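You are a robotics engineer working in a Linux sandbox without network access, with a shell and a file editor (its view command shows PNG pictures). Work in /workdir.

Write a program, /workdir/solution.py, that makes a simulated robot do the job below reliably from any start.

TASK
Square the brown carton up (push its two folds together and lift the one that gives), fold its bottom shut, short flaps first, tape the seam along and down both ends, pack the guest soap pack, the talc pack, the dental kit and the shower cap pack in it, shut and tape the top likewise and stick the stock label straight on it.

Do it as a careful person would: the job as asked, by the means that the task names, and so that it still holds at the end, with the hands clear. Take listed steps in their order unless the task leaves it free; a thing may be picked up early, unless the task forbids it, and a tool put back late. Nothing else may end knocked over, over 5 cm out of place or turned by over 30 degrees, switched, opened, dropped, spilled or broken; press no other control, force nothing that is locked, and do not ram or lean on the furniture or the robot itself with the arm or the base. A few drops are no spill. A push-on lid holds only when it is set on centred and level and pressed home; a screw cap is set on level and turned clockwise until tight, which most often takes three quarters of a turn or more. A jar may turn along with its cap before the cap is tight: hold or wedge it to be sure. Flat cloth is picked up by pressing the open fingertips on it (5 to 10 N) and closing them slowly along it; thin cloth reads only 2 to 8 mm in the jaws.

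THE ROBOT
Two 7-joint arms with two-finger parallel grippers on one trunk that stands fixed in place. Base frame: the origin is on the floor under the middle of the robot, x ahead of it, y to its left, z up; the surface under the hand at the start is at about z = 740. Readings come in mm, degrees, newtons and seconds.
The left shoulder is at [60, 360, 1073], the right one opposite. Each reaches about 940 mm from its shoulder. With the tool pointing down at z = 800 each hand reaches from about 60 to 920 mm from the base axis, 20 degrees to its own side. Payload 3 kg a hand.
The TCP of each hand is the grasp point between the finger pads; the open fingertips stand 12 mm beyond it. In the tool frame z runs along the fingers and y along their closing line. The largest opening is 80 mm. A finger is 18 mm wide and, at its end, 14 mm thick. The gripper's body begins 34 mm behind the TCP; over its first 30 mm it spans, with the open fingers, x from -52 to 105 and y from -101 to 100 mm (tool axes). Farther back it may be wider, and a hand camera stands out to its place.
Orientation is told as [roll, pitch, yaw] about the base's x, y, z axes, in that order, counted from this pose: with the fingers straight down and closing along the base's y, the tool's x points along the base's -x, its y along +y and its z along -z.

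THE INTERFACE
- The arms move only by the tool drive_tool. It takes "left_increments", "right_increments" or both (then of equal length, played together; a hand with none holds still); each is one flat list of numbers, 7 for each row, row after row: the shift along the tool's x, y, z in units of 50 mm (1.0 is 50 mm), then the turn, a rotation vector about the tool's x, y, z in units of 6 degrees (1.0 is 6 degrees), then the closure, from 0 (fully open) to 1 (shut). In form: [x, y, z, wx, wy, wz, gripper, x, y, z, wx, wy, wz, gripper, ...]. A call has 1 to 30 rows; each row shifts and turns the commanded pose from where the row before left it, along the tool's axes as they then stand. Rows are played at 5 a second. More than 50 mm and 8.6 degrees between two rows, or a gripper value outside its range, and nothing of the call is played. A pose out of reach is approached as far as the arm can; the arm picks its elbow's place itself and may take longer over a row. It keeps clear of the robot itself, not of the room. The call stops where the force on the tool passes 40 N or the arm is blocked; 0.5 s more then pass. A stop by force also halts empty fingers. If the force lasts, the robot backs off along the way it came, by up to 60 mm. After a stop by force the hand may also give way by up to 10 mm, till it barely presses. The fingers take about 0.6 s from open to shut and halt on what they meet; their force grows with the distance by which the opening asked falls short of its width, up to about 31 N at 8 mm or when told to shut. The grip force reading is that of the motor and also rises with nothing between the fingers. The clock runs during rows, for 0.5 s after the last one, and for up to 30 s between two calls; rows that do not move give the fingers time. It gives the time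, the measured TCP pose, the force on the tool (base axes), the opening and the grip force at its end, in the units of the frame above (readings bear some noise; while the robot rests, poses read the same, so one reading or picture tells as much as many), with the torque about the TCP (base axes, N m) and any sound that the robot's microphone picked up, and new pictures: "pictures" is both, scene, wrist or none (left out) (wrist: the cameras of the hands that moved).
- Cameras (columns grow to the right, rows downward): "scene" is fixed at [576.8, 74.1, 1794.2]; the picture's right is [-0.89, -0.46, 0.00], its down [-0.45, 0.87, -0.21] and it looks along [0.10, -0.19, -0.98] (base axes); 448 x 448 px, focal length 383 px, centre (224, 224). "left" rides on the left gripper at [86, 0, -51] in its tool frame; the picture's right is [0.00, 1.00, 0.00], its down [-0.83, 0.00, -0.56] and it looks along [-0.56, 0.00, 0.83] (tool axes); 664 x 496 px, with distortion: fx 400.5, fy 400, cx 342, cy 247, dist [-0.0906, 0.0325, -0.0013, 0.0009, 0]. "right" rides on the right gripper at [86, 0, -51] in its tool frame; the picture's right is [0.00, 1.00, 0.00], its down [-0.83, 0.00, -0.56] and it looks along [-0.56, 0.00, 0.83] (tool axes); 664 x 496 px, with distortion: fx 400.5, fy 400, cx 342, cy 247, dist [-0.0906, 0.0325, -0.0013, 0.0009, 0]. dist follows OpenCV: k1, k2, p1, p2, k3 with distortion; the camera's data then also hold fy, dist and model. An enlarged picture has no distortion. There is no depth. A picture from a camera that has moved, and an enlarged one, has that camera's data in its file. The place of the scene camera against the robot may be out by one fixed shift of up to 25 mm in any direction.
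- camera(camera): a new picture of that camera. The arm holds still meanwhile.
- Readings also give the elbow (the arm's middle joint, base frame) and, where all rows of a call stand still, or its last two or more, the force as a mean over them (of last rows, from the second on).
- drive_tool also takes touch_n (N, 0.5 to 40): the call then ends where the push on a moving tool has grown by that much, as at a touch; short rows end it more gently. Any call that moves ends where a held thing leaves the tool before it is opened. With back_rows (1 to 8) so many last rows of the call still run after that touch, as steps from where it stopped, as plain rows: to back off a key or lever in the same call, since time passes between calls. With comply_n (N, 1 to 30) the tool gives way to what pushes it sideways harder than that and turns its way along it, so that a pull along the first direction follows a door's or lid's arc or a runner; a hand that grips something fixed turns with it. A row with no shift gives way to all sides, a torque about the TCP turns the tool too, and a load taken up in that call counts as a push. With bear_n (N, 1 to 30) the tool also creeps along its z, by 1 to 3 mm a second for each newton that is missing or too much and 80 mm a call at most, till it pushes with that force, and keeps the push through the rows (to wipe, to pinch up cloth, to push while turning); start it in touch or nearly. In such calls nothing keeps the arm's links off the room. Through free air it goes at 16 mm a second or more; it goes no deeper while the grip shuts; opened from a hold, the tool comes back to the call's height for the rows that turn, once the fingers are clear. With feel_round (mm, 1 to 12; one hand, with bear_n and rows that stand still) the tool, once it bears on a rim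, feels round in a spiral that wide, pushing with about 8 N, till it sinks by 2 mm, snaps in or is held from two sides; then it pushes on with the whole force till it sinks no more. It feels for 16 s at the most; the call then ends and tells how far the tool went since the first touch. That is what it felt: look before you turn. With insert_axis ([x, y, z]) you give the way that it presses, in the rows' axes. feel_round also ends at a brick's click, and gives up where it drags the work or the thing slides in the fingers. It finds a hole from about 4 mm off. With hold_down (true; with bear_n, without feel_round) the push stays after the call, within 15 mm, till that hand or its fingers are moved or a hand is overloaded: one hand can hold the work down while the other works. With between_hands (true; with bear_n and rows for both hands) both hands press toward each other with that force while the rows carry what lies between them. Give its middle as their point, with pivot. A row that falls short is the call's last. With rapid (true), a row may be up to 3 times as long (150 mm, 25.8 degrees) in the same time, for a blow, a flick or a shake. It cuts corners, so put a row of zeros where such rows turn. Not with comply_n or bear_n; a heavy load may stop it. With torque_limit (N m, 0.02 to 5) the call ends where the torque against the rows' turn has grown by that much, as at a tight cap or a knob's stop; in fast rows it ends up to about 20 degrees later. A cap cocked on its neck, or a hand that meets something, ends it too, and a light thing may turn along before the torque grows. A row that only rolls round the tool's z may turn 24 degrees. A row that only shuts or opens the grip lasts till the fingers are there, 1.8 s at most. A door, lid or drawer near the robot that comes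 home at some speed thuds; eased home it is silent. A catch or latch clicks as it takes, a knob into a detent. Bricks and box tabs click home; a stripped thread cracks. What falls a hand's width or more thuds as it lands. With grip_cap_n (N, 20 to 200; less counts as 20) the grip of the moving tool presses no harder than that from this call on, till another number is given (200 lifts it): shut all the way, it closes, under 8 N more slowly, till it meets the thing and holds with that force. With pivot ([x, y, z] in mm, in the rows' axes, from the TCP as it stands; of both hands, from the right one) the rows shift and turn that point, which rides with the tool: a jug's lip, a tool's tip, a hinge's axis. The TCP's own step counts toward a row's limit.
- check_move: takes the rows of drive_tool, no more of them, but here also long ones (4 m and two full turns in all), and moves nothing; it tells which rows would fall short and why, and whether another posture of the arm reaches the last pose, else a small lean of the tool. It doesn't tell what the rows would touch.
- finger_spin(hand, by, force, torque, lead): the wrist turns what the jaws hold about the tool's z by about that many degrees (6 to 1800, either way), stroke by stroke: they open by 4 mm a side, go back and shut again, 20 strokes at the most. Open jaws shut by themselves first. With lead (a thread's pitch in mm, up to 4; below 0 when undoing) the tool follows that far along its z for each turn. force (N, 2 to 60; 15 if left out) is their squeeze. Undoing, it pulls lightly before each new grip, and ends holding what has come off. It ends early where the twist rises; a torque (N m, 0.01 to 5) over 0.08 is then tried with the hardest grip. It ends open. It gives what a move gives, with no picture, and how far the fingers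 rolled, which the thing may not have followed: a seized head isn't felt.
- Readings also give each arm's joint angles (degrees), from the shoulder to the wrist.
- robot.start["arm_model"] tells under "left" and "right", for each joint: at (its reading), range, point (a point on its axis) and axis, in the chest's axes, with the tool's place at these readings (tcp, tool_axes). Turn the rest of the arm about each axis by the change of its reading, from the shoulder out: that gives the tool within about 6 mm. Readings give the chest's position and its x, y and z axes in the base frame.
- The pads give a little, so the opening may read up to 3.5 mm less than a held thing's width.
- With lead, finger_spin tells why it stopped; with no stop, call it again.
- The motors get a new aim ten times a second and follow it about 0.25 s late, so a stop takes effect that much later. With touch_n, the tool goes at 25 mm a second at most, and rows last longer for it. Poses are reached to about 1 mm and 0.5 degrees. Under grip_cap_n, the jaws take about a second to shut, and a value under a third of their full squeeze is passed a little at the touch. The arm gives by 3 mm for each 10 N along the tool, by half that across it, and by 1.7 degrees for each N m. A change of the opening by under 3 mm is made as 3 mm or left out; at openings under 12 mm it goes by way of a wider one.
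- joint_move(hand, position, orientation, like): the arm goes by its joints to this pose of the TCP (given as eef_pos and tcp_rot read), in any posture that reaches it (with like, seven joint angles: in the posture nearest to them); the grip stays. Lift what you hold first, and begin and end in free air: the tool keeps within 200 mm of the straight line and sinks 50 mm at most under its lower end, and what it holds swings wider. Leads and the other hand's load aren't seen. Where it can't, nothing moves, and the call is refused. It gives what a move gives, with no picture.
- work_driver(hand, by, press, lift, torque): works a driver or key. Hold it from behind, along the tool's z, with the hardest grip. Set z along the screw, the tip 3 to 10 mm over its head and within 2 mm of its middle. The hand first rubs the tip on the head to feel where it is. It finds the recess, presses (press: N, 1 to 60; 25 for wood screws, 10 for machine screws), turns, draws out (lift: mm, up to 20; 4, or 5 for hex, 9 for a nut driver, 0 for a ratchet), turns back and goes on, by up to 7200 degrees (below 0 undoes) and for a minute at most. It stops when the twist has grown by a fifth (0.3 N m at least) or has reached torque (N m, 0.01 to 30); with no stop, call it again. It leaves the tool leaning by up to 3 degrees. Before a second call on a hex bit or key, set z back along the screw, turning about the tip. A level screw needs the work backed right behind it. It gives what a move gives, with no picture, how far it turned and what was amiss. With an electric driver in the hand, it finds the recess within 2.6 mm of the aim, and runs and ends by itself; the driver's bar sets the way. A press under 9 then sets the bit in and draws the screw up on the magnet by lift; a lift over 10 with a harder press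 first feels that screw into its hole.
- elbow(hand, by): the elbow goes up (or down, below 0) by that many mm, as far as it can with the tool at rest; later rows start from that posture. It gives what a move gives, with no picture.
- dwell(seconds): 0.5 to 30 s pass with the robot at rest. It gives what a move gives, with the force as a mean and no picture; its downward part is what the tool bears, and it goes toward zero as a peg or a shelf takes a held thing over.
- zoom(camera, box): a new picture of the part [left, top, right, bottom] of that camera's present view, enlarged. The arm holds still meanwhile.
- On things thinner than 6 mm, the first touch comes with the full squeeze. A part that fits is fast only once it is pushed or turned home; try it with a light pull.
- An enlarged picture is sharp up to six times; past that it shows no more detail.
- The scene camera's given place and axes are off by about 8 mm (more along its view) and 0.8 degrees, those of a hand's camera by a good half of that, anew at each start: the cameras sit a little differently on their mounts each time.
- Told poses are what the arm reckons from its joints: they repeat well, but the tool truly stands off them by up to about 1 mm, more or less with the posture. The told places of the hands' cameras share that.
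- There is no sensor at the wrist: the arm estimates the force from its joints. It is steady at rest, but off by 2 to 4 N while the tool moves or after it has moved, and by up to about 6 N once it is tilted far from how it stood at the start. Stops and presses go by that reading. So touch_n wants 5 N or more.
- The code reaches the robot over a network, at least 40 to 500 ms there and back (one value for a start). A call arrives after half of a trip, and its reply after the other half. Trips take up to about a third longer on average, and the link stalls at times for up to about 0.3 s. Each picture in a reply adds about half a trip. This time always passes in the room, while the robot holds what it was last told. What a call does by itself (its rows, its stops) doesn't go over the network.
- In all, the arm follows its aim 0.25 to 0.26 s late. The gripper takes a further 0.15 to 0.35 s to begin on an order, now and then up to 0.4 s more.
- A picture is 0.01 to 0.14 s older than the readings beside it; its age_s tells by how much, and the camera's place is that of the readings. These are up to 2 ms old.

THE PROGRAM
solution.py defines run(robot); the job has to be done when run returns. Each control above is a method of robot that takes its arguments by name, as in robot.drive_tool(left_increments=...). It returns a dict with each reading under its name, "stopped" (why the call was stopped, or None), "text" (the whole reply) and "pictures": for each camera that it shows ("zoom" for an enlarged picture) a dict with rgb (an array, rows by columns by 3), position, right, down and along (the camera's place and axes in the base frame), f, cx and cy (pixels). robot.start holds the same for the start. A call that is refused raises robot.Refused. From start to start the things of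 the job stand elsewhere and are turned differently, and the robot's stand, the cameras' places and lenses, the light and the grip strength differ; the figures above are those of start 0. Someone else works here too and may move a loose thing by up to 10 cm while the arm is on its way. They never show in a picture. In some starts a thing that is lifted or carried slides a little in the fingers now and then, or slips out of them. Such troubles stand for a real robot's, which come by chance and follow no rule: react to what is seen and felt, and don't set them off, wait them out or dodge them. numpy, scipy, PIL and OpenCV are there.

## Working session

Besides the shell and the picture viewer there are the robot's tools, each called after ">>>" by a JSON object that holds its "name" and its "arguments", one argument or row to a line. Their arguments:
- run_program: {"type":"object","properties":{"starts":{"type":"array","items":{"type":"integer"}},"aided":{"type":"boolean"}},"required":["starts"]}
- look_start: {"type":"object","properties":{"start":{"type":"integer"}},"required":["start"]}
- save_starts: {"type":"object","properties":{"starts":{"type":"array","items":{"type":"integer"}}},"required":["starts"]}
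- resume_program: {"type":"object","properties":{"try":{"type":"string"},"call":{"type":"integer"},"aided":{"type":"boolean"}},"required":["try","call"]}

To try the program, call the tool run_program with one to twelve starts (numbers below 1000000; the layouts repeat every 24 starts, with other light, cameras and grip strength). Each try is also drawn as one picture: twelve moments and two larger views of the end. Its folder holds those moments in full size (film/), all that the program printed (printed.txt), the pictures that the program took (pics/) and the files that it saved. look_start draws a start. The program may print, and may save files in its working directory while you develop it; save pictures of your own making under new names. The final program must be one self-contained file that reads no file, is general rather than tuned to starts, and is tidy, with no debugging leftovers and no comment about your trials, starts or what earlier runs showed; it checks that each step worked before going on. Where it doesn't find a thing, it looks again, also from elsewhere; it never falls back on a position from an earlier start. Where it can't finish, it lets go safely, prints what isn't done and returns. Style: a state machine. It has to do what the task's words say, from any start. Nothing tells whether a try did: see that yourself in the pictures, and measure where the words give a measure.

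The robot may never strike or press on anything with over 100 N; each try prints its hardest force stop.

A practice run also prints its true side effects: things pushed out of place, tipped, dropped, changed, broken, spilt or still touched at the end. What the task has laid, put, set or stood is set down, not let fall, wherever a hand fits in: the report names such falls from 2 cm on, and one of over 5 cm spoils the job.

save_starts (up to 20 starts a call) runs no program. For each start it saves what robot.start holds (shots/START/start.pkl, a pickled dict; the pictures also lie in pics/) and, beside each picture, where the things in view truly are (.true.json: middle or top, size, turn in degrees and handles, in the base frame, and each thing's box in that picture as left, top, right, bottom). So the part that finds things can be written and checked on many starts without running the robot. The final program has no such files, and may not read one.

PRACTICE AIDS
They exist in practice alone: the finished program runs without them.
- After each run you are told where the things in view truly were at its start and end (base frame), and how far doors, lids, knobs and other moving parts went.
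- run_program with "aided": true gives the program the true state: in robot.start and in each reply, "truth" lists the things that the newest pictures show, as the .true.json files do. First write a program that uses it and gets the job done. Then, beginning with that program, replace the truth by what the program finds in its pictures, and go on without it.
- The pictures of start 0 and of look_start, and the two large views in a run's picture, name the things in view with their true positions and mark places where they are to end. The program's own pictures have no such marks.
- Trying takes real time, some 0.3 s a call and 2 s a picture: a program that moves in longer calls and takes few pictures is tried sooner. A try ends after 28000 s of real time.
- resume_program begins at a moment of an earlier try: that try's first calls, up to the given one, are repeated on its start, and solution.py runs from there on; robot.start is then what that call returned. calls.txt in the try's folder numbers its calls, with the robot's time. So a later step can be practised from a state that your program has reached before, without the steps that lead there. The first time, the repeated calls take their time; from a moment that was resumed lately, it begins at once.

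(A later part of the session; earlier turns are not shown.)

>>> {"name": "run_program", "arguments": {
  "starts": [4,13,40,32,26,41,43,46,47,34,42,45],
  "aided": true
}}

```text
start 4: the program ran to its end; ended at 1068 s after 440 calls; force stops 0; side effects: none; picture: runs/095_start4/film.png
truly, at the start (base frame, mm): brown carton middle [510.0, -219.0, 742.0], turned -82.0 degrees; guest soap pack middle [460.0, -29.0, 756.0], turned 89.0 degrees; brown carton inside top [466.0, -226.0, 818.0], turned -82.0 degrees; talc pack middle [662.0, 80.0, 757.0], turned 75.0 degrees; dental kit middle [489.0, 94.0, 754.0], turned -167.0 degrees; shower cap pack middle [530.0, 218.0, 754.0], turned -41.0 degrees; stock label middle [719.0, -51.0, 815.0], turned -127.0 degrees; brown carton back wall middle [531.0, -368.0, 751.0], turned to 178.0 degrees (shut 90.0, open 0.0); brown carton back bottom flap middle [443.0, -380.0, 751.0], turned to 0.0 degrees (shut 90.0, open 0.0); brown carton front bottom flap middle [422.0, -232.0, 742.0], turned to 0.0 degrees (shut 90.0, open 0.0); brown carton back top flap middle [619.0, -355.0, 751.0], turned to 0.0 degrees (shut 90.0, open 0.0); brown carton left wall middle [505.0, -185.0, 748.0], turned to 2.0 degrees (shut 90.0, open 0.0); brown carton left bottom flap middle [421.0, -197.0, 748.0], turned to 0.0 degrees (shut 90.0, open 0.0); brown carton front top flap middle [598.0, -207.0, 742.0], turned to 0.0 degrees (shut 90.0, open 0.0); brown carton left top flap middle [589.0, -173.0, 748.0], turned to 0.0 degrees (shut 90.0, open 0.0); blue tape gun middle [590.0, -583.0, 769.0], turned 3.0 degrees
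truly, at the end (base frame, mm): brown carton middle [580.0, -313.0, 792.0], turned -164.0 degrees; stock label middle [554.0, -204.0, 845.0], turned -75.0 degrees; brown carton front top flap middle [570.0, -276.0, 843.0], turned to 90.1 degrees (shut 90.0, open 0.0); brown carton back top flap middle [547.0, -202.0, 843.0], turned to 90.2 degrees (shut 90.0, open 0.0); brown carton back wall middle [536.0, -166.0, 792.0], turned to 90.6 degrees (shut 90.0, open 0.0); brown carton left top flap middle [629.0, -219.0, 839.0], turned to 89.9 degrees (shut 90.0, open 0.0); brown carton right top flap middle [487.0, -259.0, 839.0], turned to 89.9 degrees (shut 90.0, open 0.0); blue tape gun middle [596.0, -582.0, 769.0], turned 3.0 degrees; brown carton left wall middle [666.0, -208.0, 792.0], turned to 89.4 degrees (shut 90.0, open 0.0); brown carton right wall middle [451.0, -270.0, 792.0], turned to 89.4 degrees (shut 90.0, open 0.0); label feeder middle [740.0, -67.0, 777.0], turned -127.0 degrees
truly, parts that move: brown carton back wall turns from 90 (shut) to 0 (open) degrees: 178 at the start, 45 to 178 on the way, 90.6 at the end; brown carton back bottom flap turns from 90 (shut) to 0 (open) degrees: 0 at the start, 0 to 90.3 on the way, 90 at the end; brown carton front bottom flap turns from 90 (shut) to 0 (open) degrees: 0 at the start, -0.1 to 90.3 on the way, 90 at the end; brown carton back top flap turns from 90 (shut) to 0 (open) degrees: 0 at the start, -75.4 to 90.3 on the way, 90.2 at the end; brown carton left wall turns from 90 (shut) to 0 (open) degrees: 2 at the start, 2 to 135 on the way, 89.4 at the end; brown carton left bottom flap turns from 90 (shut) to 0 (open) degrees: 0 at the start, 0 to 142 on the way, 89.7 at the end; brown carton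 front top flap turns from 90 (shut) to 0 (open) degrees: 0 at the start, -74.4 to 90.3 on the way, 90.1 at the end; brown carton left top flap turns from 90 (shut) to 0 (open) degrees: 0 at the start, -74.7 to 138.7 on the way, 89.9 at the end
Trouble in pack: the shower cap pack is not in the fingers
END 439 1065.5

start 13: the program ran to its end; ended at 1069 s after 524 calls; force stops 0; side effects: none; picture: runs/095_start13/film.png
truly, at the start (base frame, mm): brown carton middle [710.0, -209.0, 742.0], turned -76.0 degrees; guest soap pack middle [509.0, 207.0, 756.0], turned -33.0 degrees; brown carton inside top [667.0, -220.0, 818.0], turned -76.0 degrees; talc pack middle [645.0, 209.0, 757.0], turned -112.0 degrees; dental kit middle [650.0, 11.0, 754.0], turned -108.0 degrees; shower cap pack middle [761.0, 169.0, 754.0], turned -52.0 degrees; stock label middle [768.0, 42.0, 815.0], turned -95.0 degrees; brown carton left bottom flap middle [620.0, -196.0, 748.0], turned to 0.0 degrees (shut 90.0, open 0.0); brown carton front bottom flap middle [624.0, -231.0, 742.0], turned to 0.0 degrees (shut 90.0, open 0.0); brown carton left wall middle [702.0, -175.0, 748.0], turned to 2.0 degrees (shut 90.0, open 0.0); brown carton back bottom flap middle [660.0, -376.0, 751.0], turned to 0.0 degrees (shut 90.0, open 0.0); brown carton back wall middle [746.0, -355.0, 751.0], turned to 178.0 degrees (shut 90.0, open 0.0); brown carton left top flap middle [784.0, -155.0, 748.0], turned to 0.0 degrees (shut 90.0, open 0.0); brown carton front top flap middle [797.0, -188.0, 742.0], turned to 0.0 degrees (shut 90.0, open 0.0); brown carton back top flap middle [833.0, -334.0, 751.0], turned to 0.0 degrees (shut 90.0, open 0.0); label feeder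 middle [794.0, 40.0, 777.0], turned -95.0 degrees
truly, at the end (base frame, mm): brown carton middle [611.0, -233.0, 792.0], turned -174.0 degrees; stock label middle [603.0, -121.0, 845.0], turned -84.0 degrees; brown carton front top flap middle [607.0, -195.0, 843.0], turned to 90.2 degrees (shut 90.0, open 0.0); brown carton back top flap middle [596.0, -119.0, 843.0], turned to 90.2 degrees (shut 90.0, open 0.0); brown carton back wall middle [591.0, -81.0, 792.0], turned to 91.0 degrees (shut 90.0, open 0.0); brown carton left top flap middle [675.0, -149.0, 839.0], turned to 89.9 degrees (shut 90.0, open 0.0); brown carton right top flap middle [528.0, -165.0, 839.0], turned to 89.9 degrees (shut 90.0, open 0.0); brown carton left wall middle [712.0, -144.0, 792.0], turned to 89.0 degrees (shut 90.0, open 0.0); label feeder middle [794.0, 40.0, 777.0], turned -95.0 degrees; brown carton right wall middle [490.0, -169.0, 792.0], turned to 89.0 degrees (shut 90.0, open 0.0); brown carton front bottom flap middle [607.0, -195.0, 742.0], turned to 90.0 degrees (shut 90.0, open 0.0); brown carton back bottom flap middle [596.0, -119.0, 742.0], turned to 90.0 degrees (shut 90.0, open 0.0); blue tape gun middle [696.0, -578.0, 769.0], turned 20.0 degrees
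truly, parts that move: brown carton left bottom flap turns from 90 (shut) to 0 (open) degrees: 0 at the start, 0 to 144 on the way, 89.7 at the end; brown carton front bottom flap turns from 90 (shut) to 0 (open) degrees: 0 at the start, -0.2 to 90.3 on the way, 90 at the end; brown carton left wall turns from 90 (shut) to 0 (open) degrees: 2 at the start, 2 to 135 on the way, 89 at the end; brown carton back bottom flap turns from 90 (shut) to 0 (open) degrees: 0 at the start, 0 to 90.3 on the way, 90 at the end; brown carton back wall turns from 90 (shut) to 0 (open) degrees: 178 at the start, 45 to 178 on the way, 91 at the end; brown carton left top flap turns from 90 (shut) to 0 (open) degrees: 0 at the start, -74.8 to 138.8 on the way, 89.9 at the end; brown carton front top flap turns from 90 (shut) to 0 (open) degrees: 0 at the start, -74 to 90.3 on the way, 90.2 at the end; brown carton back top flap turns from 90 (shut) to 0 (open) degrees: 0 at the start, -75.2 to 90.3 on the way, 90.2 at the end
END 523 1068.4

start 40: the program ran to its end; ended at 921 s after 425 calls; force stops 0; side effects: none; picture: runs/095_start40/film.png
truly, at the start (base frame, mm): guest soap pack middle [416.0, 75.0, 756.0], turned 44.0 degrees; brown carton inside top [437.0, -159.0, 818.0], turned -107.0 degrees; talc pack middle [543.0, 147.0, 757.0], turned -74.0 degrees; dental kit middle [680.0, -105.0, 754.0], turned -58.0 degrees; shower cap pack middle [638.0, 232.0, 754.0], turned 30.0 degrees; stock label middle [648.0, 53.0, 815.0], turned -84.0 degrees; label feeder middle [674.0, 55.0, 777.0], turned -84.0 degrees; brown carton back wall middle [435.0, -315.0, 751.0], turned to 178.0 degrees (shut 90.0, open 0.0); brown carton back top flap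 middle [520.0, -342.0, 751.0], turned to 0.0 degrees (shut 90.0, open 0.0); brown carton back bottom flap middle [350.0, -289.0, 751.0], turned to 0.0 degrees (shut 90.0, open 0.0); brown carton front top flap middle [564.0, -198.0, 742.0], turned to 0.0 degrees (shut 90.0, open 0.0); brown carton left wall middle [490.0, -139.0, 748.0], turned to 2.0 degrees (shut 90.0, open 0.0); brown carton left top flap middle [571.0, -164.0, 748.0], turned to 0.0 degrees (shut 90.0, open 0.0); brown carton front bottom flap middle [394.0, -146.0, 742.0], turned to 0.0 degrees (shut 90.0, open 0.0); brown carton left bottom flap middle [408.0, -114.0, 748.0], turned to 0.0 degrees (shut 90.0, open 0.0); blue tape gun middle [545.0, -591.0, 769.0], turned 10.0 degrees
truly, at the end (base frame, mm): brown carton middle [566.0, -336.0, 792.0], turned -174.0 degrees; stock label middle [557.0, -223.0, 845.0], turned -86.0 degrees; brown carton front top flap middle [561.0, -298.0, 843.0], turned to 90.2 degrees (shut 90.0, open 0.0); brown carton back top flap middle [551.0, -221.0, 843.0], turned to 90.2 degrees (shut 90.0, open 0.0); brown carton back wall middle [547.0, -183.0, 792.0], turned to 90.6 degrees (shut 90.0, open 0.0); brown carton left top flap middle [629.0, -251.0, 839.0], turned to 89.9 degrees (shut 90.0, open 0.0); brown carton right top flap middle [483.0, -268.0, 839.0], turned to 89.9 degrees (shut 90.0, open 0.0); blue tape gun middle [553.0, -592.0, 769.0], turned 7.0 degrees; label feeder middle [674.0, 55.0, 777.0], turned -84.0 degrees; brown carton left wall middle [667.0, -247.0, 792.0], turned to 89.4 degrees (shut 90.0, open 0.0); brown carton right wall middle [445.0, -272.0, 792.0], turned to 89.4 degrees (shut 90.0, open 0.0); brown carton front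 bottom flap middle [561.0, -298.0, 742.0], turned to 90.0 degrees (shut 90.0, open 0.0); brown carton back bottom flap middle [551.0, -221.0, 742.0], turned to 90.0 degrees (shut 90.0, open 0.0); leaflet middle [876.0, -315.0, 873.0], turned -81.0 degrees
truly, parts that move: brown carton back wall turns from 90 (shut) to 0 (open) degrees: 178 at the start, 45 to 178 on the way, 90.6 at the end; brown carton back top flap turns from 90 (shut) to 0 (open) degrees: 0 at the start, -73.1 to 90.3 on the way, 90.2 at the end; brown carton back bottom flap turns from 90 (shut) to 0 (open) degrees: 0 at the start, 0 to 90.3 on the way, 90 at the end; brown carton front top flap turns from 90 (shut) to 0 (open) degrees: 0 at the start, -72.4 to 90.3 on the way, 90.2 at the end; brown carton left wall turns from 90 (shut) to 0 (open) degrees: 2 at the start, 2 to 135 on the way, 89.4 at the end; brown carton left top flap turns from 90 (shut) to 0 (open) degrees: 0 at the start, -74.3 to 138.7 on the way, 89.9 at the end; brown carton front bottom flap turns from 90 (shut) to 0 (open) degrees: 0 at the start, -0.5 to 90.3 on the way, 90 at the end; brown carton left bottom flap turns from 90 (shut) to 0 (open) degrees: 0 at the start, 0 to 142.7 on the way, 89.7 at the end
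END 424 920.5

start 32: the program ran to its end; ended at 1150 s after 565 calls; force stops 0; side effects: none; picture: runs/095_start32/film.png
truly, at the start (base frame, mm): brown carton middle [720.0, -225.0, 742.0], turned -90.0 degrees; guest soap pack middle [591.0, 10.0, 756.0], turned 14.0 degrees; brown carton inside top [675.0, -225.0, 818.0], turned -90.0 degrees; talc pack middle [849.0, 150.0, 757.0], turned -114.0 degrees; dental kit middle [690.0, 10.0, 754.0], turned -93.0 degrees; shower cap pack middle [732.0, 177.0, 754.0], turned 44.0 degrees; stock label middle [845.0, 0.0, 815.0], turned -90.0 degrees; brown carton front bottom flap middle [631.0, -225.0, 742.0], turned to 0.0 degrees (shut 90.0, open 0.0); brown carton left bottom flap middle [635.0, -190.0, 748.0], turned to 0.0 degrees (shut 90.0, open 0.0); brown carton back bottom flap middle [631.0, -375.0, 751.0], turned to 0.0 degrees (shut 90.0, open 0.0); brown carton right bottom flap middle [635.0, -410.0, 744.0], turned to -0.0 degrees (shut 90.0, open 0.0); label feeder middle [871.0, 0.0, 777.0], turned -90.0 degrees; brown carton left wall middle [720.0, -190.0, 748.0], turned to 2.0 degrees (shut 90.0, open 0.0); brown carton back wall middle [720.0, -375.0, 751.0], turned to 178.0 degrees (shut 90.0, open 0.0); brown carton left top flap middle [805.0, -190.0, 748.0], turned to 0.0 degrees (shut 90.0, open 0.0); brown carton front top flap middle [809.0, -225.0, 742.0], turned to 0.0 degrees (shut 90.0, open 0.0)
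truly, at the end (base frame, mm): brown carton middle [636.0, -235.0, 792.0], turned -178.0 degrees; stock label middle [633.0, -121.0, 845.0], turned -89.0 degrees; brown carton front top flap middle [635.0, -197.0, 843.0], turned to 90.1 degrees (shut 90.0, open 0.0); brown carton back top flap middle [632.0, -120.0, 843.0], turned to 90.2 degrees (shut 90.0, open 0.0); brown carton back wall middle [630.0, -82.0, 792.0], turned to 90.4 degrees (shut 90.0, open 0.0); brown carton left top flap middle [707.0, -156.0, 839.0], turned to 89.9 degrees (shut 90.0, open 0.0); brown carton right top flap middle [560.0, -161.0, 839.0], turned to 89.9 degrees (shut 90.0, open 0.0); brown carton left wall middle [745.0, -155.0, 792.0], turned to 89.6 degrees (shut 90.0, open 0.0); brown carton right wall middle [522.0, -162.0, 792.0], turned to 89.6 degrees (shut 90.0, open 0.0); brown carton front bottom flap middle [635.0, -197.0, 742.0], turned to 90.0 degrees (shut 90.0, open 0.0); brown carton back bottom flap middle [632.0, -120.0, 742.0], turned to 90.0 degrees (shut 90.0, open 0.0); label feeder middle [871.0, 0.0, 777.0], turned -90.0 degrees; blue tape gun middle [740.0, -640.0, 769.0], turned 9.0 degrees
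truly, parts that move: brown carton front bottom flap turns from 90 (shut) to 0 (open) degrees: 0 at the start, 0 to 90.3 on the way, 90 at the end; brown carton left bottom flap turns from 90 (shut) to 0 (open) degrees: 0 at the start, 0 to 142.1 on the way, 89.7 at the end; brown carton back bottom flap turns from 90 (shut) to 0 (open) degrees: 0 at the start, 0 to 90.3 on the way, 90 at the end; brown carton right bottom flap turns from 90 (shut) to 0 (open) degrees: -0 at the start, -0 to 142.3 on the way, 89.7 at the end; brown carton left wall turns from 90 (shut) to 0 (open) degrees: 2 at the start, 2 to 135 on the way, 89.6 at the end; brown carton back wall turns from 90 (shut) to 0 (open) degrees: 178 at the start, 45 to 178 on the way, 90.4 at the end; brown carton left top flap turns from 90 (shut) to 0 (open) degrees: 0 at the start, -74.9 to 138.7 on the way, 89.9 at the end; brown carton front top flap turns from 90 (shut) to 0 (open) degrees: 0 at the start, -73.7 to 90.3 on the way, 90.1 at the end
Trouble in pack: the shower cap pack is not in the fingers
Trouble in pack: the shower cap pack does not lie still
Trouble in pack: the shower cap pack does not lie still
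END 564 1148.9

start 26: the program ran to its end; ended at 1734 s after 852 calls; force stops 0; side effects: none; picture: runs/095_start26/film.png
truly, at the start (base frame, mm): brown carton middle [545.0, -319.0, 742.0], turned -92.0 degrees; guest soap pack middle [515.0, -61.0, 756.0], turned 32.0 degrees; brown carton inside top [501.0, -318.0, 818.0], turned -92.0 degrees; talc pack middle [500.0, 142.0, 757.0], turned 104.0 degrees; dental kit middle [645.0, -127.0, 754.0], turned 42.0 degrees; shower cap pack middle [588.0, 38.0, 754.0], turned 99.0 degrees; stock label middle [776.0, -69.0, 815.0], turned -74.0 degrees; brown carton front bottom flap middle [456.0, -316.0, 742.0], turned to 0.0 degrees (shut 90.0, open 0.0); brown carton left bottom flap middle [461.0, -281.0, 748.0], turned to 0.0 degrees (shut 90.0, open 0.0); brown carton back bottom flap middle [452.0, -466.0, 751.0], turned to 0.0 degrees (shut 90.0, open 0.0); label feeder middle [801.0, -62.0, 777.0], turned -74.0 degrees; brown carton left wall middle [546.0, -284.0, 748.0], turned to 2.0 degrees (shut 90.0, open 0.0); brown carton back wall middle [541.0, -469.0, 751.0], turned to 178.0 degrees (shut 90.0, open 0.0); brown carton left top flap middle [631.0, -287.0, 748.0], turned to 0.0 degrees (shut 90.0, open 0.0); brown carton front top flap middle [634.0, -322.0, 742.0], turned to 0.0 degrees (shut 90.0, open 0.0); brown carton back top flap middle [629.0, -472.0, 751.0], turned to 0.0 degrees (shut 90.0, open 0.0)
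truly, at the end (base frame, mm): brown carton middle [585.0, -343.0, 792.0], turned -174.0 degrees; stock label middle [776.0, -69.0, 815.0], turned -74.0 degrees; brown carton front top flap middle [581.0, -305.0, 843.0], turned to 90.2 degrees (shut 90.0, open 0.0); brown carton back top flap middle [570.0, -228.0, 843.0], turned to 90.3 degrees (shut 90.0, open 0.0); brown carton back wall middle [566.0, -190.0, 792.0], turned to 90.8 degrees (shut 90.0, open 0.0); brown carton left top flap middle [649.0, -259.0, 839.0], turned to 90.0 degrees (shut 90.0, open 0.0); brown carton right top flap middle [502.0, -274.0, 839.0], turned to 90.0 degrees (shut 90.0, open 0.0); brown carton left wall middle [687.0, -254.0, 792.0], turned to 89.2 degrees (shut 90.0, open 0.0); brown carton right wall middle [464.0, -279.0, 792.0], turned to 89.2 degrees (shut 90.0, open 0.0); brown carton front bottom flap middle [581.0, -305.0, 742.0], turned to 90.0 degrees (shut 90.0, open 0.0); label feeder middle [801.0, -62.0, 777.0], turned -74.0 degrees; blue tape gun middle [660.0, -718.0, 769.0], turned 28.0 degrees
truly, parts that move: brown carton front bottom flap turns from 90 (shut) to 0 (open) degrees: 0 at the start, -0.1 to 90.3 on the way, 90 at the end; brown carton left bottom flap turns from 90 (shut) to 0 (open) degrees: 0 at the start, 0 to 142.6 on the way, 89.7 at the end; brown carton back bottom flap turns from 90 (shut) to 0 (open) degrees: 0 at the start, 0 to 90.3 on the way, 90 at the end; brown carton left wall turns from 90 (shut) to 0 (open) degrees: 2 at the start, 2 to 135 on the way, 89.2 at the end; brown carton back wall turns from 90 (shut) to 0 (open) degrees: 178 at the start, 45 to 178 on the way, 90.8 at the end; brown carton left top flap turns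 from 90 (shut) to 0 (open) degrees: 0 at the start, -74.4 to 138.8 on the way, 90 at the end; brown carton front top flap turns from 90 (shut) to 0 (open) degrees: 0 at the start, -74.1 to 90.3 on the way, 90.2 at the end; brown carton back top flap turns from 90 (shut) to 0 (open) degrees: 0 at the start, -74.9 to 90.3 on the way, 90.3 at the end
Not done: shut and tape the top; stick the label on
END 851 1734.0

start 41: the program ran to its end; ended at 892 s after 421 calls; force stops 0; side effects: none; picture: runs/095_start41/film.png
truly, at the start (base frame, mm): brown carton middle [720.0, -225.0, 742.0], turned -90.0 degrees; guest soap pack middle [572.0, -44.0, 756.0], turned -19.0 degrees; brown carton inside top [675.0, -225.0, 818.0], turned -90.0 degrees; talc pack middle [729.0, 181.0, 757.0], turned -66.0 degrees; dental kit middle [731.0, 20.0, 754.0], turned 164.0 degrees; shower cap pack middle [583.0, 140.0, 754.0], turned -135.0 degrees; stock label middle [845.0, 0.0, 815.0], turned -90.0 degrees; brown carton back bottom flap middle [631.0, -375.0, 751.0], turned to 0.0 degrees (shut 90.0, open 0.0); brown carton front bottom flap middle [631.0, -225.0, 742.0], turned to 0.0 degrees (shut 90.0, open 0.0); brown carton left bottom flap middle [635.0, -190.0, 748.0], turned to 0.0 degrees (shut 90.0, open 0.0); brown carton back wall middle [720.0, -375.0, 751.0], turned to 178.0 degrees (shut 90.0, open 0.0); brown carton left wall middle [720.0, -190.0, 748.0], turned to 2.0 degrees (shut 90.0, open 0.0); label feeder middle [871.0, 0.0, 777.0], turned -90.0 degrees
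truly, at the end (base frame, mm): brown carton middle [642.0, -229.0, 792.0], turned -174.0 degrees; stock label middle [634.0, -115.0, 845.0], turned -84.0 degrees; brown carton front top flap middle [638.0, -191.0, 843.0], turned to 90.2 degrees (shut 90.0, open 0.0); brown carton back top flap middle [628.0, -115.0, 843.0], turned to 90.2 degrees (shut 90.0, open 0.0); brown carton back wall middle [624.0, -77.0, 792.0], turned to 91.0 degrees (shut 90.0, open 0.0); brown carton left top flap middle [706.0, -146.0, 839.0], turned to 89.9 degrees (shut 90.0, open 0.0); brown carton right top flap middle [559.0, -160.0, 839.0], turned to 89.9 degrees (shut 90.0, open 0.0); brown carton left wall middle [744.0, -142.0, 792.0], turned to 89.0 degrees (shut 90.0, open 0.0); brown carton right wall middle [521.0, -164.0, 792.0], turned to 89.0 degrees (shut 90.0, open 0.0); brown carton front bottom flap middle [638.0, -191.0, 742.0], turned to 90.0 degrees (shut 90.0, open 0.0); brown carton back bottom flap middle [628.0, -115.0, 742.0], turned to 90.0 degrees (shut 90.0, open 0.0); label feeder middle [871.0, 0.0, 777.0], turned -90.0 degrees; blue tape gun middle [744.0, -637.0, 769.0], turned 9.0 degrees
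truly, parts that move: brown carton back bottom flap turns from 90 (shut) to 0 (open) degrees: 0 at the start, 0 to 90.3 on the way, 90 at the end; brown carton front bottom flap turns from 90 (shut) to 0 (open) degrees: 0 at the start, 0 to 90.3 on the way, 90 at the end; brown carton left bottom flap turns from 90 (shut) to 0 (open) degrees: 0 at the start, 0 to 143.7 on the way, 89.7 at the end; brown carton back wall turns from 90 (shut) to 0 (open) degrees: 178 at the start, 45.8 to 178 on the way, 91 at the end; brown carton left wall turns from 90 (shut) to 0 (open) degrees: 2 at the start, 2 to 134.2 on the way, 89 at the end; brown carton right bottom flap turns from 90 (shut) to 0 (open) degrees: -0 at the start, -0 to 143.9 on the way, 89.7 at the end; brown carton right wall turns from 90 (shut) to 0 (open) degrees: 2 at the start, 2 to 134.2 on the way, 89 at the end; brown carton left top flap turns from 90 (shut) to 0 (open) degrees: 0 at the start, -74.8 to 138.7 on the way, 89.9 at the end
END 420 891.0

start 43: the program ran to its end; ended at 752 s after 456 calls; force stops 0; side effects: gc gun on the floor; picture: runs/095_start43/film.png
truly, at the start (base frame, mm): brown carton middle [545.0, -194.0, 742.0], turned -71.0 degrees; guest soap pack middle [622.0, -1.0, 756.0], turned 99.0 degrees; brown carton inside top [503.0, -209.0, 818.0], turned -71.0 degrees; talc pack middle [735.0, 225.0, 757.0], turned 133.0 degrees; dental kit middle [596.0, 188.0, 754.0], turned -63.0 degrees; shower cap pack middle [482.0, 180.0, 754.0], turned 100.0 degrees; stock label middle [754.0, 28.0, 815.0], turned -81.0 degrees; brown carton back wall middle [595.0, -335.0, 751.0], turned to 178.0 degrees (shut 90.0, open 0.0); brown carton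 back bottom flap middle [511.0, -365.0, 751.0], turned to 0.0 degrees (shut 90.0, open 0.0); brown carton front bottom flap middle [461.0, -223.0, 742.0], turned to 0.0 degrees (shut 90.0, open 0.0); brown carton left wall middle [534.0, -161.0, 748.0], turned to 2.0 degrees (shut 90.0, open 0.0); brown carton left bottom flap middle [453.0, -189.0, 748.0], turned to 0.0 degrees (shut 90.0, open 0.0); brown carton back top flap middle [678.0, -306.0, 751.0], turned to 0.0 degrees (shut 90.0, open 0.0); brown carton front top flap middle [629.0, -165.0, 742.0], turned to 0.0 degrees (shut 90.0, open 0.0); brown carton left top flap middle [614.0, -133.0, 748.0], turned to 0.0 degrees (shut 90.0, open 0.0); blue tape gun middle [704.0, -529.0, 769.0], turned 3.0 degrees
truly, at the end (base frame, mm): brown carton middle [549.0, -122.0, 866.0], turned -168.0 degrees; guest soap pack middle [539.0, 319.0, 756.0], turned 30.0 degrees; brown carton inside top [565.0, -197.0, 911.0], turned -168.0 degrees; talc pack middle [735.0, 225.0, 757.0], turned 133.0 degrees; dental kit middle [596.0, 188.0, 754.0], turned -63.0 degrees; shower cap pack middle [482.0, 180.0, 754.0], turned 100.0 degrees; stock label middle [754.0, 28.0, 815.0], turned -81.0 degrees; label feeder middle [780.0, 32.0, 777.0], turned -81.0 degrees; brown carton right bottom flap middle [491.0, -214.0, 913.0], turned to 90.0 degrees (shut 90.0, open 0.0); brown carton back bottom flap middle [569.0, -236.0, 917.0], turned to 90.2 degrees (shut 90.0, open 0.0); brown carton back wall middle [577.0, -273.0, 866.0], turned to 91.4 degrees (shut 90.0, open 0.0); brown carton right wall middle [454.0, -221.0, 866.0], turned to 88.6 degrees (shut 90.0, open 0.0); brown carton left bottom flap middle [635.0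, -181.0, 913.0], turned to 90.0 degrees (shut 90.0, open 0.0); brown carton left wall middle [672.0, -174.0, 866.0], turned to 88.6 degrees (shut 90.0, open 0.0); brown carton front bottom flap middle [557.0, -159.0, 917.0], turned to 90.3 degrees (shut 90.0, open 0.0)
truly, parts that move: brown carton back wall turns from 90 (shut) to 0 (open) degrees: 178 at the start, 45 to 178 on the way, 91.4 at the end; brown carton back bottom flap turns from 90 (shut) to 0 (open) degrees: 0 at the start, 0 to 90.3 on the way, 90.2 at the end; brown carton front bottom flap turns from 90 (shut) to 0 (open) degrees: 0 at the start, -0.1 to 90.3 on the way, 90.3 at the end; brown carton left wall turns from 90 (shut) to 0 (open) degrees: 2 at the start, 2 to 135 on the way, 88.6 at the end; brown carton left bottom flap turns from 90 (shut) to 0 (open) degrees: 0 at the start, 0 to 142.9 on the way, 90 at the end; brown carton back top flap turns from 90 (shut) to 0 (open) degrees: 0 at the start, 0 to 1 on the way, 0.7 at the end; brown carton front top flap turns from 90 (shut) to 0 (open) degrees: 0 at the start, 0 to 1.7 on the way, 1 at the end; brown carton left top flap turns from 90 (shut) to 0 (open) degrees: 0 at the start, 0 to 0 on the way, 0 at the end
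Trouble in tape: stopped in row 5 (right hand): the held thing left the tool; the commanded pose is now the measured one
Trouble in tape: stopped in row 3 (right hand): the held thing left the tool; the commanded pose is now the measured one
Trouble in rake_gun: the gun's roll is out of sight or out of reach
Trouble in rake_gun: the gun's roll is out of sight or out of reach
Trouble in rake_gun: the gun's roll is out of sight or out of reach
Trouble in rake_gun: the gun's roll is out of sight or out of reach
Trouble in rake_gun: the gun's roll is out of sight or out of reach
Trouble in rake_gun: the gun's roll is out of sight or out of reach
Not done: shut and tape the bottom; pack the talc pack; pack the guest soap pack; pack the shower cap pack; pack the dental kit; shut and tape the top; stick the label on
END 455 751.7

start 46: the program ran to its end; ended at 1696 s after 920 calls; force stops 0; side effects: none; picture: runs/095_start46/film.png
truly, at the start (base frame, mm): brown carton middle [670.0, -75.0, 742.0], turned -90.0 degrees; guest soap pack middle [564.0, 201.0, 756.0], turned -179.0 degrees; brown carton inside top [625.0, -75.0, 818.0], turned -90.0 degrees; talc pack middle [767.0, 280.0, 757.0], turned -146.0 degrees; dental kit middle [708.0, 109.0, 754.0], turned 79.0 degrees; shower cap pack middle [610.0, 302.0, 754.0], turned 86.0 degrees; stock label middle [795.0, 150.0, 815.0], turned -90.0 degrees; brown carton back bottom flap middle [581.0, -225.0, 751.0], turned to 0.0 degrees (shut 90.0, open 0.0); brown carton front bottom flap middle [581.0, -75.0, 742.0], turned to 0.0 degrees (shut 90.0, open 0.0); brown carton left bottom flap middle [585.0, -40.0, 748.0], turned to 0.0 degrees (shut 90.0, open 0.0); brown carton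 back wall middle [670.0, -225.0, 751.0], turned to 178.0 degrees (shut 90.0, open 0.0); brown carton left wall middle [670.0, -40.0, 748.0], turned to 2.0 degrees (shut 90.0, open 0.0); brown carton back top flap middle [759.0, -225.0, 751.0], turned to 0.0 degrees (shut 90.0, open 0.0); brown carton front top flap middle [759.0, -75.0, 742.0], turned to 0.0 degrees (shut 90.0, open 0.0); brown carton left top flap middle [755.0, -40.0, 748.0], turned to 0.0 degrees (shut 90.0, open 0.0)
truly, at the end (base frame, mm): brown carton middle [692.0, -164.0, 792.0], turned -93.0 degrees; guest soap pack middle [563.0, 420.0, 756.0], turned -150.0 degrees; brown carton inside top [615.0, -160.0, 748.0], turned -93.0 degrees; talc pack middle [632.0, -103.0, 764.0], turned 176.0 degrees; dental kit middle [741.0, 380.0, 754.0], turned 30.0 degrees; shower cap pack middle [610.0, 302.0, 754.0], turned 86.0 degrees; stock label middle [795.0, 150.0, 815.0], turned -90.0 degrees; brown carton right top flap middle [609.0, -297.0, 869.0], turned to -38.1 degrees (shut 90.0, open 0.0); blue tape gun middle [684.0, -487.0, 769.0], turned 9.0 degrees; brown carton right wall middle [610.0, -274.0, 792.0], turned to 88.4 degrees (shut 90.0, open 0.0); brown carton back top flap middle [515.0, -159.0, 874.0], turned to -37.1 degrees (shut 90.0, open 0.0); brown carton front top flap middle [715.0, -165.0, 874.0], turned to -36.5 degrees (shut 90.0, open 0.0); brown carton right bottom flap middle [611.0, -235.0, 746.0], turned to 89.9 degrees (shut 90.0, open 0.0); brown carton back wall middle [538.0, -160.0, 792.0], turned to 91.6 degrees (shut 90.0, open 0.0)
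truly, parts that move: brown carton back bottom flap turns from 90 (shut) to 0 (open) degrees: 0 at the start, 0 to 90.3 on the way, 90 at the end; brown carton front bottom flap turns from 90 (shut) to 0 (open) degrees: 0 at the start, -0.2 to 90.3 on the way, 90.2 at the end; brown carton left bottom flap turns from 90 (shut) to 0 (open) degrees: 0 at the start, 0 to 142.3 on the way, 89.9 at the end; brown carton back wall turns from 90 (shut) to 0 (open) degrees: 178 at the start, 45 to 178 on the way, 91.6 at the end; brown carton left wall turns from 90 (shut) to 0 (open) degrees: 2 at the start, 2 to 135 on the way, 88.4 at the end; brown carton back top flap turns from 90 (shut) to 0 (open) degrees: 0 at the start, -75.2 to 1.1 on the way, -37.1 at the end; brown carton front top flap turns from 90 (shut) to 0 (open) degrees: 0 at the start, -73.8 to 1.2 on the way, -36.5 at the end; brown carton left top flap turns from 90 (shut) to 0 (open) degrees: 0 at the start, -74.9 to 0.1 on the way, -37.4 at the end
Trouble in pack: the talc pack does not lie still
Trouble in pack: the talc pack does not lie still
Trouble in pack: the talc pack does not lie still
Trouble in pack: the talc pack does not lie still
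Trouble in pack: the talc pack does not lie still
Trouble in pack: the talc pack does not lie still
Trouble in pack: the guest soap pack does not lie still
Trouble in pack: the guest soap pack does not lie still
Trouble in pack: the guest soap pack does not lie still
Trouble in pack: the guest soap pack does not lie still
Trouble in pack: the guest soap pack does not lie still
Trouble in pack: the guest soap pack does not lie still
Trouble in pack: the guest soap pack does not lie still
Trouble in pack: the guest soap pack does not lie still
Trouble in pack: the guest soap pack does not lie still
Trouble in pack: the guest soap pack does not lie still
Trouble in pack: the guest soap pack does not lie still
Not done: pack the guest soap pack; pack the shower cap pack; pack the dental kit; shut and tape the top; stick the label on
END 919 1695.5

start 47: the program ran to its end; ended at 984 s after 421 calls; force stops 0; side effects: none; picture: runs/095_start47/film.png
truly, at the start (base frame, mm): brown carton middle [720.0, -125.0, 742.0], turned -90.0 degrees; guest soap pack middle [731.0, 327.0, 756.0], turned -89.0 degrees; brown carton inside top [675.0, -125.0, 818.0], turned -90.0 degrees; talc pack middle [596.0, 298.0, 757.0], turned -111.0 degrees; dental kit middle [747.0, 103.0, 754.0], turned 120.0 degrees; shower cap pack middle [646.0, 192.0, 754.0], turned 102.0 degrees; stock label middle [845.0, 100.0, 815.0], turned -90.0 degrees; brown carton back bottom flap middle [631.0, -275.0, 751.0], turned to 0.0 degrees (shut 90.0, open 0.0); brown carton front bottom flap middle [631.0, -125.0, 742.0], turned to 0.0 degrees (shut 90.0, open 0.0); brown carton left bottom flap middle [635.0, -90.0, 748.0], turned to 0.0 degrees (shut 90.0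, open 0.0); brown carton back wall middle [720.0, -275.0, 751.0], turned to 178.0 degrees (shut 90.0, open 0.0); brown carton left wall middle [720.0, -90.0, 748.0], turned to 2.0 degrees (shut 90.0, open 0.0); brown carton back top flap middle [809.0, -275.0, 751.0], turned to 0.0 degrees (shut 90.0, open 0.0); brown carton front top flap middle [809.0, -125.0, 742.0], turned to 0.0 degrees (shut 90.0, open 0.0); brown carton left top flap middle [805.0, -90.0, 748.0], turned to 0.0 degrees (shut 90.0, open 0.0)
truly, at the end (base frame, mm): brown carton middle [655.0, -222.0, 792.0], turned -178.0 degrees; stock label middle [655.0, -111.0, 845.0], turned -88.0 degrees; brown carton front top flap middle [654.0, -184.0, 843.0], turned to 90.1 degrees (shut 90.0, open 0.0); brown carton back top flap middle [650.0, -107.0, 843.0], turned to 90.2 degrees (shut 90.0, open 0.0); brown carton back wall middle [649.0, -69.0, 792.0], turned to 91.0 degrees (shut 90.0, open 0.0); brown carton left top flap middle [726.0, -144.0, 839.0], turned to 89.9 degrees (shut 90.0, open 0.0); brown carton right top flap middle [578.0, -147.0, 839.0], turned to 89.9 degrees (shut 90.0, open 0.0); brown carton left wall middle [764.0, -143.0, 792.0], turned to 89.0 degrees (shut 90.0, open 0.0); brown carton right wall middle [540.0, -149.0, 792.0], turned to 89.0 degrees (shut 90.0, open 0.0); blue tape gun middle [741.0, -537.0, 769.0], turned 8.0 degrees; brown carton front bottom flap middle [654.0, -184.0, 742.0], turned to 90.0 degrees (shut 90.0, open 0.0); label feeder middle [871.0, 100.0, 777.0], turned -90.0 degrees; brown carton back bottom flap middle [650.0, -107.0, 742.0], turned to 90.0 degrees (shut 90.0, open 0.0)
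truly, parts that move: brown carton back bottom flap turns from 90 (shut) to 0 (open) degrees: 0 at the start, 0 to 90.3 on the way, 90 at the end; brown carton front bottom flap turns from 90 (shut) to 0 (open) degrees: 0 at the start, 0 to 90.3 on the way, 90 at the end; brown carton left bottom flap turns from 90 (shut) to 0 (open) degrees: 0 at the start, 0 to 143.4 on the way, 89.7 at the end; brown carton back wall turns from 90 (shut) to 0 (open) degrees: 178 at the start, 45 to 178 on the way, 91 at the end; brown carton left wall turns from 90 (shut) to 0 (open) degrees: 2 at the start, 2 to 135 on the way, 89 at the end; brown carton back top flap turns from 90 (shut) to 0 (open) degrees: 0 at the start, -73.5 to 90.3 on the way, 90.2 at the end; brown carton front top flap turns from 90 (shut) to 0 (open) degrees: 0 at the start, -74.6 to 90.3 on the way, 90.1 at the end; brown carton left top flap turns from 90 (shut) to 0 (open) degrees: 0 at the start, -75.1 to 138.8 on the way, 89.9 at the end
END 420 981.9

start 34: the program ran to its end; ended at 948 s after 447 calls; force stops 0; side effects: none; picture: runs/095_start34/film.png
truly, at the start (base frame, mm): brown carton middle [661.0, -234.0, 742.0], turned -55.0 degrees; guest soap pack middle [592.0, -32.0, 756.0], turned -85.0 degrees; brown carton inside top [625.0, -259.0, 818.0], turned -55.0 degrees; talc pack middle [775.0, 177.0, 757.0], turned -136.0 degrees; dental kit middle [729.0, -5.0, 754.0], turned -152.0 degrees; shower cap pack middle [671.0, 158.0, 754.0], turned 59.0 degrees; stock label middle [864.0, -8.0, 815.0], turned -92.0 degrees; brown carton front bottom flap middle [588.0, -285.0, 742.0], turned to 0.0 degrees (shut 90.0, open 0.0); brown carton left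 bottom flap middle [572.0, -254.0, 748.0], turned to 0.0 degrees (shut 90.0, open 0.0); brown carton back bottom flap middle [674.0, -408.0, 751.0], turned to 0.0 degrees (shut 90.0, open 0.0); brown carton left wall middle [641.0, -205.0, 748.0], turned to 2.0 degrees (shut 90.0, open 0.0); brown carton back wall middle [747.0, -357.0, 751.0], turned to 178.0 degrees (shut 90.0, open 0.0); brown carton left top flap middle [711.0, -157.0, 748.0], turned to 0.0 degrees (shut 90.0, open 0.0); brown carton front top flap middle [734.0, -183.0, 742.0], turned to 0.0 degrees (shut 90.0, open 0.0); brown carton back top flap middle [820.0, -306.0, 751.0], turned to 0.0 degrees (shut 90.0, open 0.0); blue tape gun middle [813.0, -562.0, 769.0], turned 36.0 degrees
truly, at the end (base frame, mm): brown carton middle [646.0, -233.0, 792.0], turned -178.0 degrees; stock label middle [643.0, -120.0, 845.0], turned -90.0 degrees; brown carton front top flap middle [645.0, -195.0, 843.0], turned to 90.2 degrees (shut 90.0, open 0.0); brown carton back top flap middle [640.0, -117.0, 843.0], turned to 90.2 degrees (shut 90.0, open 0.0); brown carton back wall middle [639.0, -79.0, 792.0], turned to 90.9 degrees (shut 90.0, open 0.0); brown carton left top flap middle [716.0, -155.0, 839.0], turned to 89.9 degrees (shut 90.0, open 0.0); brown carton right top flap middle [569.0, -157.0, 839.0], turned to 89.9 degrees (shut 90.0, open 0.0); brown carton left wall middle [754.0, -153.0, 792.0], turned to 89.1 degrees (shut 90.0, open 0.0); brown carton right wall middle [531.0, -159.0, 792.0], turned to 89.1 degrees (shut 90.0, open 0.0); brown carton front bottom flap middle [645.0, -195.0, 742.0], turned to 90.0 degrees (shut 90.0, open 0.0); brown carton back bottom flap middle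 [640.0, -117.0, 742.0], turned to 90.0 degrees (shut 90.0, open 0.0); label feeder middle [890.0, -9.0, 777.0], turned -92.0 degrees; blue tape gun middle [818.0, -559.0, 769.0], turned 34.0 degrees
truly, parts that move: brown carton front bottom flap turns from 90 (shut) to 0 (open) degrees: 0 at the start, -0.2 to 90.3 on the way, 90 at the end; brown carton left bottom flap turns from 90 (shut) to 0 (open) degrees: 0 at the start, 0 to 142.2 on the way, 89.7 at the end; brown carton back bottom flap turns from 90 (shut) to 0 (open) degrees: 0 at the start, 0 to 90.3 on the way, 90 at the end; brown carton left wall turns from 90 (shut) to 0 (open) degrees: 2 at the start, 2 to 135 on the way, 89.1 at the end; brown carton back wall turns from 90 (shut) to 0 (open) degrees: 178 at the start, 45 to 178 on the way, 90.9 at the end; brown carton left top flap turns from 90 (shut) to 0 (open) degrees: 0 at the start, -73.6 to 138.7 on the way, 89.9 at the end; brown carton front top flap turns from 90 (shut) to 0 (open) degrees: 0 at the start, -73.9 to 90.3 on the way, 90.2 at the end; brown carton back top flap turns from 90 (shut) to 0 (open) degrees: 0 at the start, -74.2 to 90.3 on the way, 90.2 at the end
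Trouble in pack: stopped in row 10 (left hand): the held thing left the tool; the commanded pose is now the measured one
END 446 946.8

start 42: the program ran to its end; ended at 1002 s after 427 calls; force stops 0; side effects: none; picture: runs/095_start42/film.png
truly, at the start (base frame, mm): brown carton middle [724.0, -234.0, 742.0], turned -102.0 degrees; guest soap pack middle [649.0, -10.0, 756.0], turned -104.0 degrees; brown carton inside top [680.0, -225.0, 818.0], turned -102.0 degrees; talc pack middle [741.0, 210.0, 757.0], turned 88.0 degrees; dental kit middle [776.0, 35.0, 754.0], turned 141.0 degrees; shower cap pack middle [620.0, 119.0, 754.0], turned -102.0 degrees; stock label middle [903.0, -31.0, 815.0], turned -93.0 degrees; brown carton front bottom flap middle [637.0, -216.0, 742.0], turned to 0.0 degrees (shut 90.0, open 0.0); brown carton back bottom flap middle [606.0, -362.0, 751.0], turned to 0.0 degrees (shut 90.0, open 0.0); brown carton left bottom flap middle [648.0, -182.0, 748.0], turned to 0.0 degrees (shut 90.0, open 0.0); brown carton left wall middle [731.0, -200.0, 748.0], turned to 2.0 degrees (shut 90.0, open 0.0); brown carton back wall middle [693.0, -381.0, 751.0], turned to 178.0 degrees (shut 90.0, open 0.0); label feeder middle [929.0, -32.0, 777.0], turned -93.0 degrees; brown carton left top flap middle [814.0, -217.0, 748.0], turned to 0.0 degrees (shut 90.0, open 0.0); brown carton front top flap middle [811.0, -252.0, 742.0], turned to 0.0 degrees (shut 90.0, open 0.0)
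truly, at the end (base frame, mm): brown carton middle [667.0, -237.0, 792.0], turned 175.0 degrees; stock label middle [677.0, -126.0, 845.0], turned -95.0 degrees; brown carton back top flap middle [675.0, -122.0, 843.0], turned to 90.2 degrees (shut 90.0, open 0.0); brown carton front top flap middle [670.0, -199.0, 843.0], turned to 90.2 degrees (shut 90.0, open 0.0); brown carton back wall middle [678.0, -84.0, 792.0], turned to 90.7 degrees (shut 90.0, open 0.0); brown carton left top flap middle [746.0, -167.0, 839.0], turned to 89.9 degrees (shut 90.0, open 0.0); brown carton right top flap middle [599.0, -154.0, 839.0], turned to 89.9 degrees (shut 90.0, open 0.0); brown carton left wall middle [784.0, -170.0, 792.0], turned to 89.3 degrees (shut 90.0, open 0.0); brown carton right wall middle [561.0, -151.0, 792.0], turned to 89.3 degrees (shut 90.0, open 0.0); brown carton back bottom flap middle [675.0, -122.0, 742.0], turned to 90.0 degrees (shut 90.0, open 0.0); brown carton front bottom flap middle [670.0, -199.0, 742.0], turned to 90.0 degrees (shut 90.0, open 0.0); label feeder middle [929.0, -32.0, 777.0], turned -93.0 degrees; blue tape gun middle [834.0, -652.0, 769.0], turned 24.0 degrees
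truly, parts that move: brown carton front bottom flap turns from 90 (shut) to 0 (open) degrees: 0 at the start, -0.3 to 90.3 on the way, 90 at the end; brown carton back bottom flap turns from 90 (shut) to 0 (open) degrees: 0 at the start, 0 to 90.3 on the way, 90 at the end; brown carton left bottom flap turns from 90 (shut) to 0 (open) degrees: 0 at the start, 0 to 145.9 on the way, 89.7 at the end; brown carton left wall turns from 90 (shut) to 0 (open) degrees: 2 at the start, 2 to 135 on the way, 89.3 at the end; brown carton back wall turns from 90 (shut) to 0 (open) degrees: 178 at the start, 45 to 178 on the way, 90.7 at the end; brown carton left top flap turns from 90 (shut) to 0 (open) degrees: 0 at the start, -74.8 to 138.7 on the way, 89.9 at the end; brown carton front top flap turns from 90 (shut) to 0 (open) degrees: 0 at the start, -73.8 to 90.3 on the way, 90.2 at the end; brown carton right bottom flap turns from 90 (shut) to 0 (open) degrees: -0 at the start, -0 to 142.6 on the way, 89.7 at the end
END 426 1000.4

start 45: the program ran to its end; ended at 1202 s after 550 calls; force stops 0; side effects: none; picture: runs/095_start45/film.png
truly, at the start (base frame, mm): brown carton middle [648.0, -271.0, 742.0], turned -92.0 degrees; guest soap pack middle [769.0, -43.0, 756.0], turned -90.0 degrees; brown carton inside top [603.0, -269.0, 818.0], turned -92.0 degrees; talc pack middle [607.0, -4.0, 757.0], turned -115.0 degrees; dental kit middle [686.0, -65.0, 754.0], turned -86.0 degrees; shower cap pack middle [582.0, 106.0, 754.0], turned 54.0 degrees; stock label middle [871.0, -49.0, 815.0], turned -109.0 degrees; brown carton back bottom flap middle [553.0, -417.0, 751.0], turned to 0.0 degrees (shut 90.0, open 0.0); brown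 carton front bottom flap middle [559.0, -267.0, 742.0], turned to 0.0 degrees (shut 90.0, open 0.0); brown carton back wall middle [642.0, -421.0, 751.0], turned to 178.0 degrees (shut 90.0, open 0.0); brown carton left bottom flap middle [564.0, -232.0, 748.0], turned to 0.0 degrees (shut 90.0, open 0.0); brown carton left wall middle [649.0, -236.0, 748.0], turned to 2.0 degrees (shut 90.0, open 0.0); brown carton back top flap middle [730.0, -424.0, 751.0], turned to 0.0 degrees (shut 90.0, open 0.0); brown carton front top flap middle [736.0, -274.0, 742.0], turned to 0.0 degrees (shut 90.0, open 0.0); brown carton left top flap middle [734.0, -239.0, 748.0], turned to 0.0 degrees (shut 90.0, open 0.0); label feeder middle [895.0, -57.0, 777.0], turned -109.0 degrees
truly, at the end (base frame, mm): brown carton middle [628.0, -248.0, 792.0], turned -179.0 degrees; stock label middle [633.0, -135.0, 845.0], turned -90.0 degrees; brown carton front top flap middle [627.0, -209.0, 843.0], turned to 90.1 degrees (shut 90.0, open 0.0); brown carton back top flap middle [624.0, -132.0, 843.0], turned to 90.2 degrees (shut 90.0, open 0.0); brown carton back wall middle [623.0, -94.0, 792.0], turned to 90.8 degrees (shut 90.0, open 0.0); brown carton left top flap middle [699.0, -170.0, 839.0], turned to 89.9 degrees (shut 90.0, open 0.0); brown carton right top flap middle [552.0, -172.0, 839.0], turned to 89.9 degrees (shut 90.0, open 0.0); brown carton left wall middle [738.0, -169.0, 792.0], turned to 89.2 degrees (shut 90.0, open 0.0); brown carton right wall middle [514.0, -173.0, 792.0], turned to 89.2 degrees (shut 90.0, open 0.0); brown carton front bottom flap middle [627.0, -209.0, 742.0], turned to 90.0 degrees (shut 90.0, open 0.0); brown carton back bottom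 flap middle [624.0, -132.0, 742.0], turned to 90.0 degrees (shut 90.0, open 0.0); label feeder middle [895.0, -57.0, 777.0], turned -109.0 degrees
truly, parts that move: brown carton back bottom flap turns from 90 (shut) to 0 (open) degrees: 0 at the start, 0 to 90.3 on the way, 90 at the end; brown carton front bottom flap turns from 90 (shut) to 0 (open) degrees: 0 at the start, 0 to 90.3 on the way, 90 at the end; brown carton back wall turns from 90 (shut) to 0 (open) degrees: 178 at the start, 47.7 to 178 on the way, 90.8 at the end; brown carton left bottom flap turns from 90 (shut) to 0 (open) degrees: 0 at the start, 0 to 144.8 on the way, 89.7 at the end; brown carton left wall turns from 90 (shut) to 0 (open) degrees: 2 at the start, 2 to 132.3 on the way, 89.2 at the end; brown carton back top flap turns from 90 (shut) to 0 (open) degrees: 0 at the start, -74.1 to 90.3 on the way, 90.2 at the end; brown carton front top flap turns from 90 (shut) to 0 (open) degrees: 0 at the start, -74.2 to 90.3 on the way, 90.1 at the end; brown carton left top flap turns from 90 (shut) to 0 (open) degrees: 0 at the start, -75.3 to 138.8 on the way, 89.9 at the end
Trouble in clear_space: stopped in row 14 (left hand): the held thing left the tool; the commanded pose is now the measured one
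Trouble in pack: stopped in row 4 (left hand): the held thing left the tool; the commanded pose is now the measured one
Trouble in tape: there is nothing to press on
END 549 1200.0
```

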